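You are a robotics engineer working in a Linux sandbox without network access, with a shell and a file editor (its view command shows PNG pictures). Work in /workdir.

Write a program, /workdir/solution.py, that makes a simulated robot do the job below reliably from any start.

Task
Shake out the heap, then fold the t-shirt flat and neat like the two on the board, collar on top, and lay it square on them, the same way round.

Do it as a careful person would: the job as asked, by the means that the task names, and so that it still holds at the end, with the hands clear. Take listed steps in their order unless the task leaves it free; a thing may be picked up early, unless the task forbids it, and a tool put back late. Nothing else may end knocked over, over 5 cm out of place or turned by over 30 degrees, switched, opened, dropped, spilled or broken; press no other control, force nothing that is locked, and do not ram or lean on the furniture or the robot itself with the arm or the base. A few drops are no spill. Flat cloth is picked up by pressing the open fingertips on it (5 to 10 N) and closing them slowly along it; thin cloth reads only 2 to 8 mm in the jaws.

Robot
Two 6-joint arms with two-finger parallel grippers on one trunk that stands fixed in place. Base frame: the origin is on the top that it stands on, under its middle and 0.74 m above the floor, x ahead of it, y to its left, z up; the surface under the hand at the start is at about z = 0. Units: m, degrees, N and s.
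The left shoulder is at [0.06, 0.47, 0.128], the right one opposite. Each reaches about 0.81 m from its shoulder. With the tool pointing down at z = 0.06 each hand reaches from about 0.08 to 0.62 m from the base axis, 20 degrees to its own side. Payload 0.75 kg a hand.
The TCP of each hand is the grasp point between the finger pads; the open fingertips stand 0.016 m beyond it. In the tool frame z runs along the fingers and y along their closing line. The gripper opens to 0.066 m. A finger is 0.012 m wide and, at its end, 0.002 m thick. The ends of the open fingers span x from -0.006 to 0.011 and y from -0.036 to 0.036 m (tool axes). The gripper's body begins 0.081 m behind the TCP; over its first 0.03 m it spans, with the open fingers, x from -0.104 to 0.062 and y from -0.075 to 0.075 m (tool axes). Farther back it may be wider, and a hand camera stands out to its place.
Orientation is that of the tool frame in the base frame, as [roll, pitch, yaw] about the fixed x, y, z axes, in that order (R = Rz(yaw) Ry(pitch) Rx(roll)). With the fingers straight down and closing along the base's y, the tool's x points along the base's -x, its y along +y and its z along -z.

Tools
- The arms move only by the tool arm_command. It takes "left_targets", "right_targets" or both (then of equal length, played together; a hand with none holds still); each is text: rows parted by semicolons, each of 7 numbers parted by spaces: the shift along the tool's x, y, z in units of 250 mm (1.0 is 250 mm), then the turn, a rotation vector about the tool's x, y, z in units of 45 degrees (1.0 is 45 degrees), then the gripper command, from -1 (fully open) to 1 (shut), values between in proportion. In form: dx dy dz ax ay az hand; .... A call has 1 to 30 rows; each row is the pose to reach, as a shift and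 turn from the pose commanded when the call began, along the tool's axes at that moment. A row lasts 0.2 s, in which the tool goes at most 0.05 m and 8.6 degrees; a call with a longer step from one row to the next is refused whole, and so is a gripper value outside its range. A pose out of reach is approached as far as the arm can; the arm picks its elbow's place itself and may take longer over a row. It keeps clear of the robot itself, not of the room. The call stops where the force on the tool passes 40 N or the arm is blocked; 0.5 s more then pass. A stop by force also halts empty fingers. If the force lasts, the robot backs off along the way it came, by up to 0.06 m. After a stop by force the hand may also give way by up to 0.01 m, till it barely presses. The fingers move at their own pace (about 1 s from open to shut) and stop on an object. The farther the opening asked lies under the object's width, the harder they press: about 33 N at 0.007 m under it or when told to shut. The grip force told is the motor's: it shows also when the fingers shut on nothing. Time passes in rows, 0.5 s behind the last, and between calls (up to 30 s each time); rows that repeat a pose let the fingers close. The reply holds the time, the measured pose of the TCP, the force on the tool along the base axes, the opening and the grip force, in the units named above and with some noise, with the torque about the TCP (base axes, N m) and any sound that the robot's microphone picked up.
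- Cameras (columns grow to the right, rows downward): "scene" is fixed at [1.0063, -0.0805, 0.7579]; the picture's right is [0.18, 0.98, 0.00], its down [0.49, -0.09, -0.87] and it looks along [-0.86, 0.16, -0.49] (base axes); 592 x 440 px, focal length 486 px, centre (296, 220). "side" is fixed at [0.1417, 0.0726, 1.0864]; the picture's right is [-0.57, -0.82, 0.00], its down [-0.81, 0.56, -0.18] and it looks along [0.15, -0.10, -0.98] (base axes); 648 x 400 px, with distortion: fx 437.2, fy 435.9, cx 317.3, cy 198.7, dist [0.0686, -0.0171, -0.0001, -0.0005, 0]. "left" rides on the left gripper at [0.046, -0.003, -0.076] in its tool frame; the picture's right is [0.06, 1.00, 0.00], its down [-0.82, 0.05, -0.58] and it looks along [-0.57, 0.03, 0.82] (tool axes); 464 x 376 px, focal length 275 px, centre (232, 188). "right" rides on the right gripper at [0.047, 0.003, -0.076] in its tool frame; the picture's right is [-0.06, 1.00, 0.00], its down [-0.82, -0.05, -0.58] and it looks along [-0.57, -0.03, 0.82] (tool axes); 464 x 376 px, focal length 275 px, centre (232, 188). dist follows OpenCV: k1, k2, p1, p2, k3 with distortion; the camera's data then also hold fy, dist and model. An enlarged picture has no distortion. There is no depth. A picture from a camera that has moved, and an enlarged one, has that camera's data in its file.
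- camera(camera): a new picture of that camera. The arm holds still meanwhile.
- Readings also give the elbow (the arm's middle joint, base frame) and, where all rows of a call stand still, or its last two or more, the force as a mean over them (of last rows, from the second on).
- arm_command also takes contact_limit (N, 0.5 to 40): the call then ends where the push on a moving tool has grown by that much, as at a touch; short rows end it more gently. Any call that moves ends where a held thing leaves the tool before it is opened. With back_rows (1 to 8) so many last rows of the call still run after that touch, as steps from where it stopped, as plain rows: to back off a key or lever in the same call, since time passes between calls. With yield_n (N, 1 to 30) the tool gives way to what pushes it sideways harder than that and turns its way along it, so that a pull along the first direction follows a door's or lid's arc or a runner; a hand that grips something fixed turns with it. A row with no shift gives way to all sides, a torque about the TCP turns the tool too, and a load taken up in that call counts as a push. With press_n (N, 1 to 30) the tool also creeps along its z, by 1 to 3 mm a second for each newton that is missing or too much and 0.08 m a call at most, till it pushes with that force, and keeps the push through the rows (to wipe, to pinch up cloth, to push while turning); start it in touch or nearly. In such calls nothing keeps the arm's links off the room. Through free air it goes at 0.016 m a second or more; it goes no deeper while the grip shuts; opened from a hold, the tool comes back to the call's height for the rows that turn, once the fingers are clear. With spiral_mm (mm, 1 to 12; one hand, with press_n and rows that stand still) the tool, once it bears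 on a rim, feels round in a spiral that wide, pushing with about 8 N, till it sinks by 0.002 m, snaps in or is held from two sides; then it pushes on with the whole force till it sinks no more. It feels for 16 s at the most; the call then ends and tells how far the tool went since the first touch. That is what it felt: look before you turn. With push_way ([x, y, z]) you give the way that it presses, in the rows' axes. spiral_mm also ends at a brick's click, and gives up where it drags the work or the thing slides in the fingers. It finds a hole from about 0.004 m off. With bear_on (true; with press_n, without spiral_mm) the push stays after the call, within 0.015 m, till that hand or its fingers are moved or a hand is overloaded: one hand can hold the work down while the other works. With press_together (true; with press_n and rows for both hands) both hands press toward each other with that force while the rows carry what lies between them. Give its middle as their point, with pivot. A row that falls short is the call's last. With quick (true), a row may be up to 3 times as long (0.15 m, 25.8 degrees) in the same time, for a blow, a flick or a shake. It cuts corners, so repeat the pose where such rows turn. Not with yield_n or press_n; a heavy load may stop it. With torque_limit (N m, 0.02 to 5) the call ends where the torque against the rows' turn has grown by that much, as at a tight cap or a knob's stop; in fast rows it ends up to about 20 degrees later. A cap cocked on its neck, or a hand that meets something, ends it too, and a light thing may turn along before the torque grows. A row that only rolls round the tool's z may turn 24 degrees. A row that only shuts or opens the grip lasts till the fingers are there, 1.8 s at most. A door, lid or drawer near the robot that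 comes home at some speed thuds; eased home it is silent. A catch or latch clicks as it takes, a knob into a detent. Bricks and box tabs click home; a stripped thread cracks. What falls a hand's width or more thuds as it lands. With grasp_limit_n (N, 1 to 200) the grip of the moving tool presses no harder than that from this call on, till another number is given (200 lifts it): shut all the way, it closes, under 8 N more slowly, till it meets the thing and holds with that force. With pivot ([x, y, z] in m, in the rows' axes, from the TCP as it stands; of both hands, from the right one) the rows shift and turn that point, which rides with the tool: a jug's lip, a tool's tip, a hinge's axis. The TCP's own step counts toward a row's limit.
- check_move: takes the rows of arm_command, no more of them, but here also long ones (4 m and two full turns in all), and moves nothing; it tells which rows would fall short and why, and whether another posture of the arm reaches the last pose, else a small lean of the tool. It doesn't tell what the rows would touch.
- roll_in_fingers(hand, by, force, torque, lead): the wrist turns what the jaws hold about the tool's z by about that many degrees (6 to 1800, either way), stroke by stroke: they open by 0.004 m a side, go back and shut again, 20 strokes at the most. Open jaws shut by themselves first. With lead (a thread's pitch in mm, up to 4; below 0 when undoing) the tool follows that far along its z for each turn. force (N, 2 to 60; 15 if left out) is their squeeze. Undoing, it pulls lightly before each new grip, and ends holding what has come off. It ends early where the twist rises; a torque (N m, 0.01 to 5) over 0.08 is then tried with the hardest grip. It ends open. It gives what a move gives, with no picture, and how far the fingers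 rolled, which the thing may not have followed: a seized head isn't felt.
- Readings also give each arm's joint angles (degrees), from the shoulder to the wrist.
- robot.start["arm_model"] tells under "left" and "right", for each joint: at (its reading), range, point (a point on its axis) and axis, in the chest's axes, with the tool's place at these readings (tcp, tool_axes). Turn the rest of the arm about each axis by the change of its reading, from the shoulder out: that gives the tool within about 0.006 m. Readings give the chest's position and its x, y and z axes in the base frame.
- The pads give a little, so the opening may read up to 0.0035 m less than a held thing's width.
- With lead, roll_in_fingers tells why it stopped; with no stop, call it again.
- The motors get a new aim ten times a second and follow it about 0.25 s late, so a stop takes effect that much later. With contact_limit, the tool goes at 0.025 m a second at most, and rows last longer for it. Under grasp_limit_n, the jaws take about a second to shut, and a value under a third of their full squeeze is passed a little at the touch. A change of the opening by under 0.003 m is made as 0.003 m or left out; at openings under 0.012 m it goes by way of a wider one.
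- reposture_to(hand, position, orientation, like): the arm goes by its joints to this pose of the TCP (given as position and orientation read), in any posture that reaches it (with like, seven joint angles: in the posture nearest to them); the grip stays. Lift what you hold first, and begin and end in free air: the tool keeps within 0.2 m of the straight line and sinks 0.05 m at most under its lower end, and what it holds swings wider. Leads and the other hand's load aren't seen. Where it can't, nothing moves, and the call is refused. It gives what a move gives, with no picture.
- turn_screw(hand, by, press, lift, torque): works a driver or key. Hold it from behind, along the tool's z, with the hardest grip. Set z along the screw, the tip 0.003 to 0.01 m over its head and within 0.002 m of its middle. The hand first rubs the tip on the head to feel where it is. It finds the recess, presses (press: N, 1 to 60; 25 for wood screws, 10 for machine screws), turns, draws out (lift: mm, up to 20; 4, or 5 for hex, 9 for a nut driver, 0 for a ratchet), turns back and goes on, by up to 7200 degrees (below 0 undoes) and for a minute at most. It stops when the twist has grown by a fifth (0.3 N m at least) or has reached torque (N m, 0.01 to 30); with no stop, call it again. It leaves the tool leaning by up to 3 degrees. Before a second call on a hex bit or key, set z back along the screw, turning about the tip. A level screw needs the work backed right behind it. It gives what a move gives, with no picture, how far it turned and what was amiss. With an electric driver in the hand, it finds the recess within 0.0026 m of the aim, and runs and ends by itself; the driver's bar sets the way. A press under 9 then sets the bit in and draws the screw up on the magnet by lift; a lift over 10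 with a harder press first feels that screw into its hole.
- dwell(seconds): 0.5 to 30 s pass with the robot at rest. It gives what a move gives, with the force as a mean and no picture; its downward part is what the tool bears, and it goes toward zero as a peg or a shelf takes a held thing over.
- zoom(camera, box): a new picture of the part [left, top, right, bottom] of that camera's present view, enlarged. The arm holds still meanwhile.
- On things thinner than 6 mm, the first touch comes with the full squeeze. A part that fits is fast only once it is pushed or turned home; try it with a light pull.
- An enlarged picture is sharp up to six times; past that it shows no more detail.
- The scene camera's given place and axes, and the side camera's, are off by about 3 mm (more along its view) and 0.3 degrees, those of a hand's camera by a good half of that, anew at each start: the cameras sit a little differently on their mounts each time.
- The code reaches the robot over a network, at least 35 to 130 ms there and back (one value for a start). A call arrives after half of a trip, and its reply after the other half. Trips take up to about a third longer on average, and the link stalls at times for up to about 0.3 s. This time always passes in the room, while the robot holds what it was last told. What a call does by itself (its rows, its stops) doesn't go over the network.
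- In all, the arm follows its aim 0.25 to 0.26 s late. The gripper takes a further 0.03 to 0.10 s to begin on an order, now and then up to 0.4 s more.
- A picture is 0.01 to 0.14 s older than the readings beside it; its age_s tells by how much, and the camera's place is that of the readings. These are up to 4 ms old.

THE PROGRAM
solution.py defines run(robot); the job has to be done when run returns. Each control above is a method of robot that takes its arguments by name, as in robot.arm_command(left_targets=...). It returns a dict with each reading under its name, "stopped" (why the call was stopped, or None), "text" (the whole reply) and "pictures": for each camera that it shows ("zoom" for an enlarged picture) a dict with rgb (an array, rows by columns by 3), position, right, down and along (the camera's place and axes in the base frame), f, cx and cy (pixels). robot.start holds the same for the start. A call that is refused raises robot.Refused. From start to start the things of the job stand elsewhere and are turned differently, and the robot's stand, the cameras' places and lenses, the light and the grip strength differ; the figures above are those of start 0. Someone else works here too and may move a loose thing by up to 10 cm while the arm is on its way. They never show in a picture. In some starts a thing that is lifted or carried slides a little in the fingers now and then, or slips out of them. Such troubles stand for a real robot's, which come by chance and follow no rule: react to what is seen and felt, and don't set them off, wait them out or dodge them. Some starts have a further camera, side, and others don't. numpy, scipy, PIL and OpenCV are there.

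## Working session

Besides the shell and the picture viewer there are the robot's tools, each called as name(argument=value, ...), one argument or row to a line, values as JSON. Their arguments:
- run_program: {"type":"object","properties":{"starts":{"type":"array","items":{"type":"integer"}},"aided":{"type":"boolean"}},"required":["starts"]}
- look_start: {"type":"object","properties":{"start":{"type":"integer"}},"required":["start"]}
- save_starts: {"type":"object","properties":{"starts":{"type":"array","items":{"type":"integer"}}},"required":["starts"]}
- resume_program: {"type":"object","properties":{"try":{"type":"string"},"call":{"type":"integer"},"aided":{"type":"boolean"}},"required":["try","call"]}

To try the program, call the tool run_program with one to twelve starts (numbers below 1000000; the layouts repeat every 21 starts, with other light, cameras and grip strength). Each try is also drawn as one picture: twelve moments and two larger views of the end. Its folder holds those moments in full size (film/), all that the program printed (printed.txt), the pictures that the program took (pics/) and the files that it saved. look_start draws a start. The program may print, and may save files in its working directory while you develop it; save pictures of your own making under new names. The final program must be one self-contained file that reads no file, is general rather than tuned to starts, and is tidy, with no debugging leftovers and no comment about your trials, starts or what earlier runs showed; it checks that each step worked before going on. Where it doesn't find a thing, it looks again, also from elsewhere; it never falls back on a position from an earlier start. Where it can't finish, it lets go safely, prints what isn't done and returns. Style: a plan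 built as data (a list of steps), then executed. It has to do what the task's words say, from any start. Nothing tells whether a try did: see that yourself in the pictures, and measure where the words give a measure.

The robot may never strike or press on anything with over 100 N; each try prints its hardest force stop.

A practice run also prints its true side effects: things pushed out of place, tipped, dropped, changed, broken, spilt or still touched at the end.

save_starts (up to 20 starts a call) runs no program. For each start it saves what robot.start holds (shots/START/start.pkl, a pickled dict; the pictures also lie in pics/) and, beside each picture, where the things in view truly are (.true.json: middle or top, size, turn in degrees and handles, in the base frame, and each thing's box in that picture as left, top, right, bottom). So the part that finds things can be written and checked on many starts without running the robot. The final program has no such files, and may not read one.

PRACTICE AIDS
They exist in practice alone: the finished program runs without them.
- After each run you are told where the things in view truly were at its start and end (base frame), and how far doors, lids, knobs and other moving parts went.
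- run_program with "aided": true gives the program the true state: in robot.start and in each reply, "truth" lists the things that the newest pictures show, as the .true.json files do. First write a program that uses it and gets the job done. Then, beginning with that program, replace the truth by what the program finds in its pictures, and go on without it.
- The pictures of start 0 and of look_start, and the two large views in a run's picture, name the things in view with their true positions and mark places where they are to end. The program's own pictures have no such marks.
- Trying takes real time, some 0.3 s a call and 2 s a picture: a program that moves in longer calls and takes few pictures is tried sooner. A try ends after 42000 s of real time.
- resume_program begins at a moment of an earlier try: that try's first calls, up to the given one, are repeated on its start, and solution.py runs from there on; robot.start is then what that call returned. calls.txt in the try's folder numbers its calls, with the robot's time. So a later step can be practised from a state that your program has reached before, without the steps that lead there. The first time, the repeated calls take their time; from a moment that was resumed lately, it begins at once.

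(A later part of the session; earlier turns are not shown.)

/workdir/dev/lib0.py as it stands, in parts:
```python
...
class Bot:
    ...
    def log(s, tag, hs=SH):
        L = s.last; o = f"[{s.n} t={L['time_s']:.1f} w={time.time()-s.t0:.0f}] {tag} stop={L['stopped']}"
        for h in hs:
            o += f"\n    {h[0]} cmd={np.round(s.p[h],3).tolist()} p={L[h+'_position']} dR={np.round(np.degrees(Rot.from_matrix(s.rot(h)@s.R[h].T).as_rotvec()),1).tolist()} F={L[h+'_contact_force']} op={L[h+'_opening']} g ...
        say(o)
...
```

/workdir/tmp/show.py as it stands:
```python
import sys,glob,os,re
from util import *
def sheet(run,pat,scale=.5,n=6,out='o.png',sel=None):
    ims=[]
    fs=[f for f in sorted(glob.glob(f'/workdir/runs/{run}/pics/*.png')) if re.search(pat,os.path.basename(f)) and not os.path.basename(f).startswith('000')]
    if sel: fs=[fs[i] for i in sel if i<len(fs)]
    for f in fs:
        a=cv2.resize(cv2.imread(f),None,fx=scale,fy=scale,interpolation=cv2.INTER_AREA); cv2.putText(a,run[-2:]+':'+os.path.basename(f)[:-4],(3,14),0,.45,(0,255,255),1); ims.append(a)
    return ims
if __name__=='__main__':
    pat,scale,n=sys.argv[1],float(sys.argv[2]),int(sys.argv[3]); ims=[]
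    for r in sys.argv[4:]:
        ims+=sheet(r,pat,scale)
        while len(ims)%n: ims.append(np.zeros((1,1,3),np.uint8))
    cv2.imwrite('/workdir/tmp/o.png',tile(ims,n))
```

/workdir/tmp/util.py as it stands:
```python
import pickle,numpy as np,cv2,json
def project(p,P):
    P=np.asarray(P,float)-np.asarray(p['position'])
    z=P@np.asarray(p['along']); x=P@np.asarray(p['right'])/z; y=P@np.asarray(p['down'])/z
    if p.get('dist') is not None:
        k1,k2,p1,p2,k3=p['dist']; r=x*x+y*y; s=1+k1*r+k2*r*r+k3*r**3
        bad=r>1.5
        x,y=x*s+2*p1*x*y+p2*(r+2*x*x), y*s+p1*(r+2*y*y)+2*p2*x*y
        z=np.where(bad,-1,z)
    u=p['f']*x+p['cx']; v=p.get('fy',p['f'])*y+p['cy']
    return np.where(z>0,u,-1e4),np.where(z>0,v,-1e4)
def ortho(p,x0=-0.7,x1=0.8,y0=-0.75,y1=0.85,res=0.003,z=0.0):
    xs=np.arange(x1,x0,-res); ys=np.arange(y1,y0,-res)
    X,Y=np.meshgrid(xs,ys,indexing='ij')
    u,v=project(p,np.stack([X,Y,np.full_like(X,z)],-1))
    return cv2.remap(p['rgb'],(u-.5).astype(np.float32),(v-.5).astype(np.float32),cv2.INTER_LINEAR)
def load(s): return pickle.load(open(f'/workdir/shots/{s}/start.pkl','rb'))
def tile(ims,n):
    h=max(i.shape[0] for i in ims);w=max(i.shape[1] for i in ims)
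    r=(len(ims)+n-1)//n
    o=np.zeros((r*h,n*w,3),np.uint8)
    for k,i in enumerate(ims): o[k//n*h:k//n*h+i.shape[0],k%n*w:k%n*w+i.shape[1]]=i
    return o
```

View /workdir/tmp/o.png

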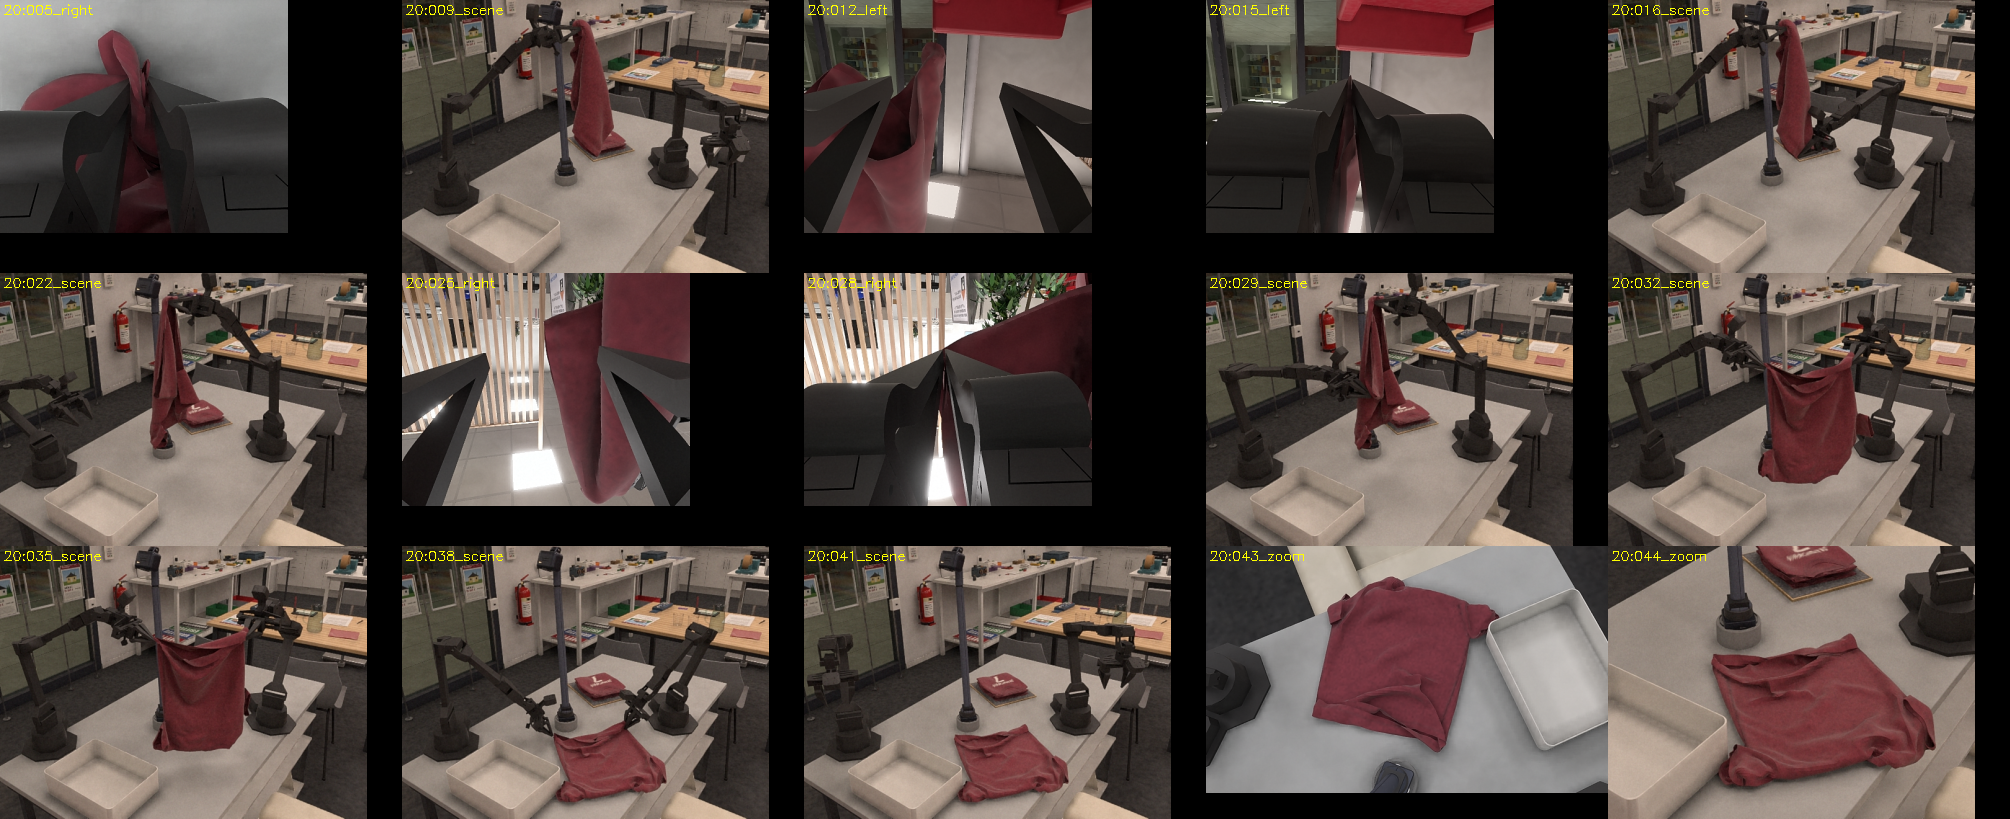

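```bash
cd /workdir/tmp; cat > lg.sh <<'E'
grep -v TRUTH ../runs/$1/log.txt | grep -v ' cam \| zoom ' | sed -E 's/ dR=\[[^]]*\]//; s/ q=.*//; s/ w=[0-9]+//; s/ stop=None//; s/cmd=\[[^]]*\] //' | paste -sd' ' | sed 's/ \[\([0-9]* t=\)/\n[\1/g; s/  */ /g' | cut -c1-${2:-200}
E
for s in 0 1 4 9 8 14 16; do echo S$s; bash lg.sh 006_start$s | grep -E 'pinch |lift|shake|grab|heap|stop|spread' | sed -E 's/ F=\[[^]]*\]//g; s/HANG.*//; s/p=\[[^]]*\] //g' | paste -sd' '; done; python3 - <<'E'
from show import *
ims=[]
for s in (4,9,8,16):
    ims+=sheet(f'006_start{s}','scene|left|right',.45,sel=range(7))
cv2.imwrite('o.png',tile(ims,7))
E
```

```text
S0
variant {'heap': 'top', 'z': 0.095, 'mode': 'table', 'across': 1} [1 t=8.8] heap r op=0.0049 gf=4.0 [3 t=12.2] lift r op=0.0034 gf=32.9 [4 t=16.2] shake r op=0.0034 gf=33.2  [11 t=31.6] pinch l op=0.0076 gf=10.2 [14 t=37.9] lift l op=0.0068 gf=7.2 r op=0.0661 gf=0.1 [15 t=41.5] shake l op=0.0068 gf=7.0  [22 t=56.6] pinch r op=0.0085 gf=11.6 [24 t=59.0] spread l op=0.0067 gf=6.9 r op=0.0077 gf=9.0 [27 t=61.2] shake2 l op=0.0067 gf=7.0 r op=0.0077 gf=8.2
S1
variant {'heap': 'top', 'z': 0.11, 'mode': 'table', 'across': 0} [1 t=5.0] heap r op=0.0034 gf=33.5 [3 t=8.4] lift r op=0.0032 gf=32.6 [4 t=12.6] shake r op=0.0032 gf=32.4  [11 t=28.3] pinch l op=0.005 gf=7.3 [14 t=32.3] lift l op=0.0044 gf=5.1 r op=0.0656 gf=0.1 [15 t=35.7] shake l op=0.0044 gf=5.4  [18 t=38.5] rope stop=stopped in row 11 (left hand): the force on the tool passed its limit at 55 N (the readings are from after the stop); the commanded pose is now the measured one l p=[0.086, 0.269 [22 t=41.1] pinch r op=0.0656 gf=0.0 [24 t=44.1] spread l op=0.0044 gf=5.2 r op=0.0 gf=25.9 [27 t=46.8] shake2 l op=0.0044 gf=4.7 r op=0.0 gf=25.3
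S4
variant {'heap': 'top', 'z': 0.08, 'mode': 'table', 'across': 1} [1 t=9.0] heap r op=0.0076 gf=11.0 [3 t=12.5] lift r op=0.0068 gf=9.5 [4 t=16.7] shake r op=0.0068 gf=9.6  [11 t=32.3] pinch l op=0.0043 gf=4.2 [14 t=36.0] lift l op=0.004 gf=3.6 r op=0.0659 gf=0.1 [15 t=39.1] shake l op=0.004 gf=3.9  [22 t=44.5] pinch r op=0.0659 gf=0.0 [24 t=45.8] spread l op=0.004 gf=3.9 r op=0.0 gf=17.1 [27 t=46.9] shake2 l op=0.004 gf=3.9 r op=0.0 gf=17.3
S9
variant {'heap': 'edge', 'k': 3, 'mode': 'table', 'across': 1} [3 t=8.2] pinch r op=0.0099 gf=25.7 [5 t=12.3] lift r op=0.0092 gf=24.0 [6 t=17.1] shake r op=0.0092 gf=24.3  [13 t=28.5] pinch l op=0.0034 gf=26.3 [16 t=32.5] lift l op=0.0034 gf=26.8 r op=0.0655 gf=0.1 [17 t=34.7] shake l op=0.0034 gf=25.7  [24 t=44.3] pinch r op=0.0653 gf=0.1 [26 t=46.8] spread l op=0.0034 gf=25.7 r op=0.0 gf=20.4 [29 t=51.3] shake2 l op=0.0034 gf=26.0 r op=0.0 gf=19.5
S8
variant {'heap': 'top', 'z': 0.095, 'mode': 'air'} [1 t=9.0] heap r op=0.0061 gf=7.4 [3 t=12.8] lift r op=0.0046 gf=33.1 [4 t=16.7] shake r op=0.0046 gf=33.0  [9 t=23.6] air-grab l op=0.0019 gf=33.3 [14 t=29.9] lift l op=0.0019 gf=33.1 r op=0.0661 gf=0.0 [15 t=33.9] shake l op=0.0019 gf=33.4  [20 t=43.3] air-grab r op=0.0008 gf=0.2 [24 t=45.9] spread l op=0.0019 gf=32.5 r op=0.0008 gf=0.1 [27 t=48.3] shake2 l op=0.0019 gf=32.9 r op=0.0008 gf=0.0
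S14
variant {'heap': 'edge', 'k': 2, 'mode': 'air'} [3 t=12.4] pinch r op=0.008 gf=9.8 [5 t=16.3] lift r op=0.0075 gf=8.4 [6 t=20.3] shake r op=0.0075 gf=8.2  [11 t=26.0] air-grab l op=0.0 gf=19.4 [16 t=32.2] lift l op=0.0 gf=19.2 r op=0.066 gf=0.0 [17 t=36.4] shake l op=0.0 gf=19.7  [22 t=41.5] air-grab r op=0.0 gf=19.4 [26 t=44.2] spread l op=0.0 gf=19.6 r op=0.0 gf=19.9 [29 t=46.3] shake2 l op=0.0 gf=19.7 r op=0.0 gf=19.8
S16
variant {'heap': 'edge', 'k': 2, 'mode': 'air'} [3 t=8.3] pinch r op=0.0089 gf=23.9 [5 t=12.3] lift r op=0.0084 gf=22.3 [6 t=16.8] shake r op=0.0084 gf=22.7  [11 t=26.9] air-grab l op=0.0028 gf=3.6 [16 t=33.4] lift l op=0.0028 gf=3.7 r op=0.066 gf=0.1 [17 t=37.4] shake l op=0.0028 gf=3.4  [22 t=42.9] air-grab r op=0.0022 gf=27.1 [26 t=45.0] spread l op=0.0028 gf=3.7 r op=0.0022 gf=27.3 [29 t=47.9] shake2 l op=0.0028 gf=3.4 r op=0.0023 gf=26.8
```

View /workdir/tmp/o.png

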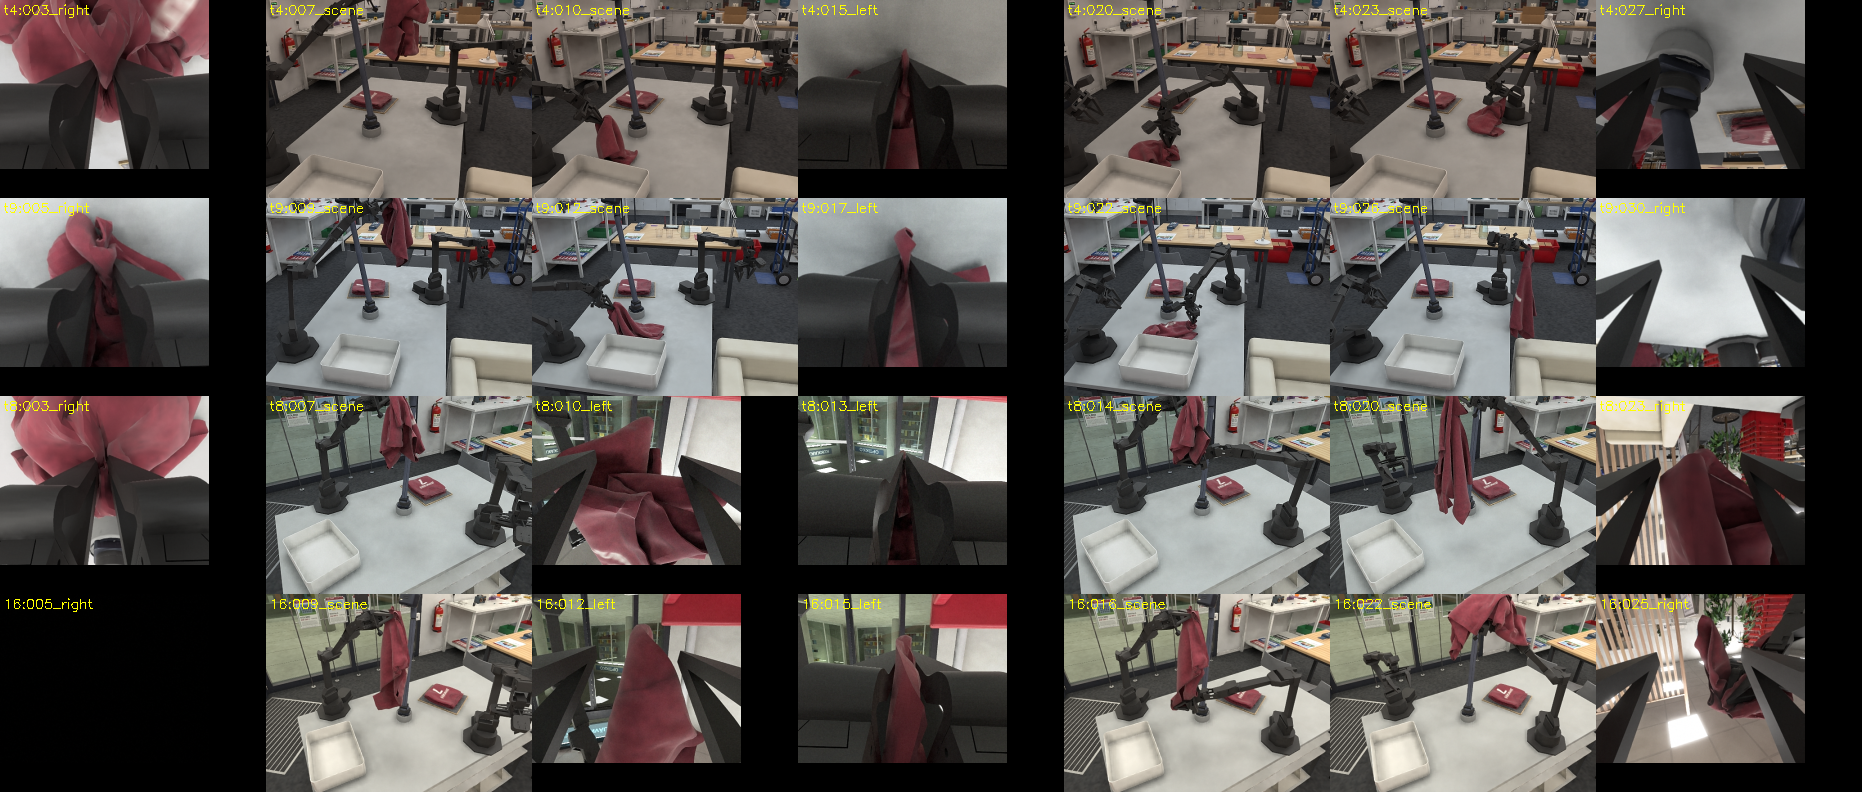

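```bash
cd /workdir/tmp; for s in 4 9 1; do echo S$s; grep -v TRUTH ../runs/006_start$s/log.txt | grep -v ' cam ' | awk '/letgo/{f=1} f&&n++<10' | cut -c1-220; done; echo S8;  bash lg.sh 006_start8 | tail -7;  echo S16;  bash lg.sh 006_start16 | tail -5; python3 - <<'E'
from show import *
ims=[]
for s in (0,12,17,22):
    ims+=sheet(f'006_start{s}','scene',.45,sel=[0,1,2,3,4])
    ims+=sheet(f'006_start{s}','zoom',.5,sel=[0])
cv2.imwrite('o.png',tile(ims,6))
E
```

```text
S4
[13 t=34.9 w=1404] letgo stop=None
    r cmd=[0.116, -0.314, 0.24] p=[0.1185, -0.3106, 0.2334] dR=[-0.8, -0.6, 0.0] F=[0.8, -1.3, -4.2] op=0.0659 gf=0.1 q=[71.7, -68.0, 0.0, 142.0, -1.8, 62.6, 1.3]
[14 t=36.0 w=1441] lift stop=None
    l cmd=[0.24, 0.02, 0.7] p=[0.1681, -0.0866, 0.0473] dR=[101.2, 28.7, -6.8] F=[0.5, 0.6, -3.5] op=0.004 gf=3.6 q=[79.4, 47.0, 0.0, 51.1, -1.1, 79.0, 0.3]
    r cmd=[0.2, -0.3, 0.3] p=[0.1178, -0.34, 0.2362] dR=[-14.3, 7.9, 15.7] F=[-0.1, 0.9, -0.5] op=0.0659 gf=0.1 q=[79.7, -74.3, 0.0, 141.9, -10.4, 69.9, 12.7]
[15 t=39.1 w=1565] shake stop=None
    l cmd=[0.24, 0.02, 0.7] p=[0.1709, -0.0853, 0.0619] dR=[99.6, 28.1, -7.0] F=[-2.3, 11.9, -1.7] op=0.004 gf=3.9 q=[79.1, 44.5, 0.0, 53.1, -1.1, 77.9, -0.2]
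HANG dist [0.054 0.085 0.022 0.093 0.07 ] z [0.016 0.017 0.046 0.008 0.002]
[18 t=42.3 w=1733] rope stop=None
    l cmd=[0.25, 0.3, 0.25] p=[0.0118, 0.4241, 0.1314] dR=[77.7, 49.7, -32.2] F=[1.5, -6.4, 1.1] op=0.0043 gf=3.8 q=[92.0, -24.4, 0.0, 146.1, 13.9, 103.2, 9.3]
S9
[15 t=31.0 w=1278] letgo stop=None
    r cmd=[0.116, -0.314, 0.24] p=[0.1091, -0.3141, 0.2352] dR=[-0.7, -0.9, 0.5] F=[0.2, -0.1, -3.1] op=0.0655 gf=0.0 q=[88.3, -69.2, 0.0, 141.8, -14.1, 66.0, 18.0]
[16 t=32.5 w=1325] lift stop=None
    l cmd=[0.24, 0.02, 0.7] p=[0.1964, 0.0449, 0.0517] dR=[110.9, 11.2, -21.3] F=[-0.8, -0.4, -3.8] op=0.0034 gf=26.8 q=[72.7, 25.0, 0.0, 89.4, -1.4, 67.8, -27.0]
    r cmd=[0.2, -0.3, 0.3] p=[0.1111, -0.336, 0.2383] dR=[-14.3, 7.1, 16.8] F=[2.4, -1.8, -4.1] op=0.0655 gf=0.1 q=[126.3, -73.4, 0.0, 141.7, -37.1, 86.7, 51.8]
[17 t=34.7 w=1405] shake stop=None
    l cmd=[0.24, 0.02, 0.7] p=[0.2053, 0.0445, 0.0503] dR=[110.2, 10.2, -21.3] F=[-1.8, 5.7, 0.2] op=0.0034 gf=25.7 q=[71.8, 25.0, 0.0, 89.5, -1.5, 66.7, -28.4]
HANG dist [0.192 0.076 0.02  0.305 0.138] z [0.004 0.008 0.038 0.016 0.002]
[20 t=40.1 w=1588] rope stop=None
    l cmd=[0.25, 0.3, 0.25] p=[0.363, 0.3627, 0.446] dR=[109.0, 11.6, -22.1] F=[-2.1, 4.0, -3.7] op=0.0034 gf=25.8 q=[51.8, -0.5, 0.0, 73.0, -74.5, 116.8, -73.2]
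S1
[13 t=30.9 w=1029] letgo stop=None
    r cmd=[0.116, -0.314, 0.24] p=[0.1141, -0.3111, 0.2325] dR=[-0.9, -0.9, 0.1] F=[-1.2, 0.7, -4.5] op=0.0656 gf=0.1 q=[80.2, -68.4, 0.0, 142.2, -8.5, 63.6, 10.2]
[14 t=32.3 w=1088] lift stop=None
    l cmd=[0.24, 0.02, 0.7] p=[0.261, -0.1124, 0.0426] dR=[85.5, 30.8, -1.8] F=[0.3, -1.3, -3.1] op=0.0044 gf=5.1 q=[71.2, 47.7, 0.0, 52.4, -0.9, 62.9, 0.1]
    r cmd=[0.2, -0.3, 0.3] p=[0.1154, -0.3384, 0.2362] dR=[-14.2, 7.9, 16.3] F=[0.7, 0.2, -2.3] op=0.0656 gf=0.1 q=[91.4, -74.3, 0.0, 142.0, -17.9, 72.2, 23.4]
[15 t=35.7 w=1257] shake stop=None
    l cmd=[0.24, 0.02, 0.7] p=[0.2604, -0.109, 0.0536] dR=[84.0, 30.3, -1.8] F=[-4.5, 10.0, -0.5] op=0.0044 gf=5.4 q=[71.2, 44.9, 0.0, 55.8, -0.9, 60.7, 0.0]
HANG dist [0.112 0.087 0.071 0.087 0.012] z [0.002 0.003 0.001 0.004 0.045]
[18 t=38.5 w=1377] rope stop=stopped in row 11 (left hand): the force on the tool passed its limit at 55 N (the readings are from after the stop); the commanded pose is now the measured one
    l cmd=[0.25, 0.3, 0.25] p=[0.086, 0.2691, 0.0252] dR=[50.7, 38.6, -28.9] F=[-2.9, 3.1, 6.5] op=0.0044 gf=5.9 q=[76.6, -0.8, 0.0, 136.6, 6.9, 62.8, 0.4]
S8
[15 t=33.9] shake l p=[0.2372, 0.0136, 0.6978] F=[-2.9, 6.8, -11.3] op=0.0019 gf=33.4 HANG dist [0.362 0.529 0.492 0.015 0.243] z [0.342 0.176 0.213 0.7 0.466] tip 1 0.5286696889362961
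[18 t=35.4] air-pre r p=[0.2588, -0.0551, 0.2109] F=[-0.5, -4.5, -1.6] op=0.0661 gf=0.0
[20 t=43.3] air-grab r p=[0.314, 0.0697, 0.1935] F=[-3.3, -4.0, -0.2] op=0.0008 gf=0.2
[24 t=45.9] spread l p=[0.2999, 0.324, 0.5194] F=[2.1, -0.9, 3.3] op=0.0019 gf=32.5 r p=[0.2978, -0.1629, 0.519] F=[1.8, 3.4, 3.7] op=0.0008 gf=0.1
[27 t=48.3] shake2 l p=[0.2957, 0.3214, 0.52] F=[-0.6, 0.9, -6.7] op=0.0019 gf=32.9 r p=[0.3028, -0.1693, 0.5108] F=[-2.3, -2.3, -5.4] op=0.0008 gf=0.0
[30 t=53.3] lay l p=[0.1173, 0.331, 0.0621] F=[-0.3, 1.9, 2.8] op=0.0019 gf=33.4 r p=[0.1033, -0.1707, 0.0483] F=[0.6, 1.4, 3.3] op=0.0008 gf=0.0
[33 t=57.2] release l p=[0.2904, 0.5194, 0.306] F=[-2.9, -1.1, -3.2] op=0.0657 gf=0.1 r p=[0.2484, -0.4491, 0.296] F=[-1.5, -0.1, -3.7] op=0.0654 gf=0.0
S16
[22 t=42.9] air-grab r p=[0.2914, 0.0203, 0.5699] F=[-1.0, -5.9, -1.7] op=0.0022 gf=27.1
[26 t=45.0] spread l p=[0.301, 0.1342, 0.5136] F=[1.1, -3.7, 4.5] op=0.0028 gf=3.7 r p=[0.2914, 0.0269, 0.5139] F=[3.8, 7.7, 6.3] op=0.0022 gf=27.3
[29 t=47.9] shake2 l p=[0.3001, 0.1362, 0.5163] F=[-3.3, 2.9, -8.0] op=0.0028 gf=3.4 r p=[0.2921, 0.0166, 0.5169] F=[-3.0, -7.8, -1.7] op=0.0023 gf=26.8
[32 t=52.3] lay l p=[0.1041, 0.1435, 0.0494] F=[1.0, -1.0, 3.5] op=0.0028 gf=3.5 r p=[0.0981, 0.0113, 0.0509] F=[-0.9, 0.6, 2.4] op=0.0022 gf=27.2
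[35 t=56.5] release l p=[0.3001, 0.4997, 0.2997] F=[-3.4, -1.6, -4.9] op=0.0658 gf=0.0 r p=[0.242, -0.4532, 0.3017] F=[-2.4, -0.1, -4.8] op=0.066 gf=0.1
```

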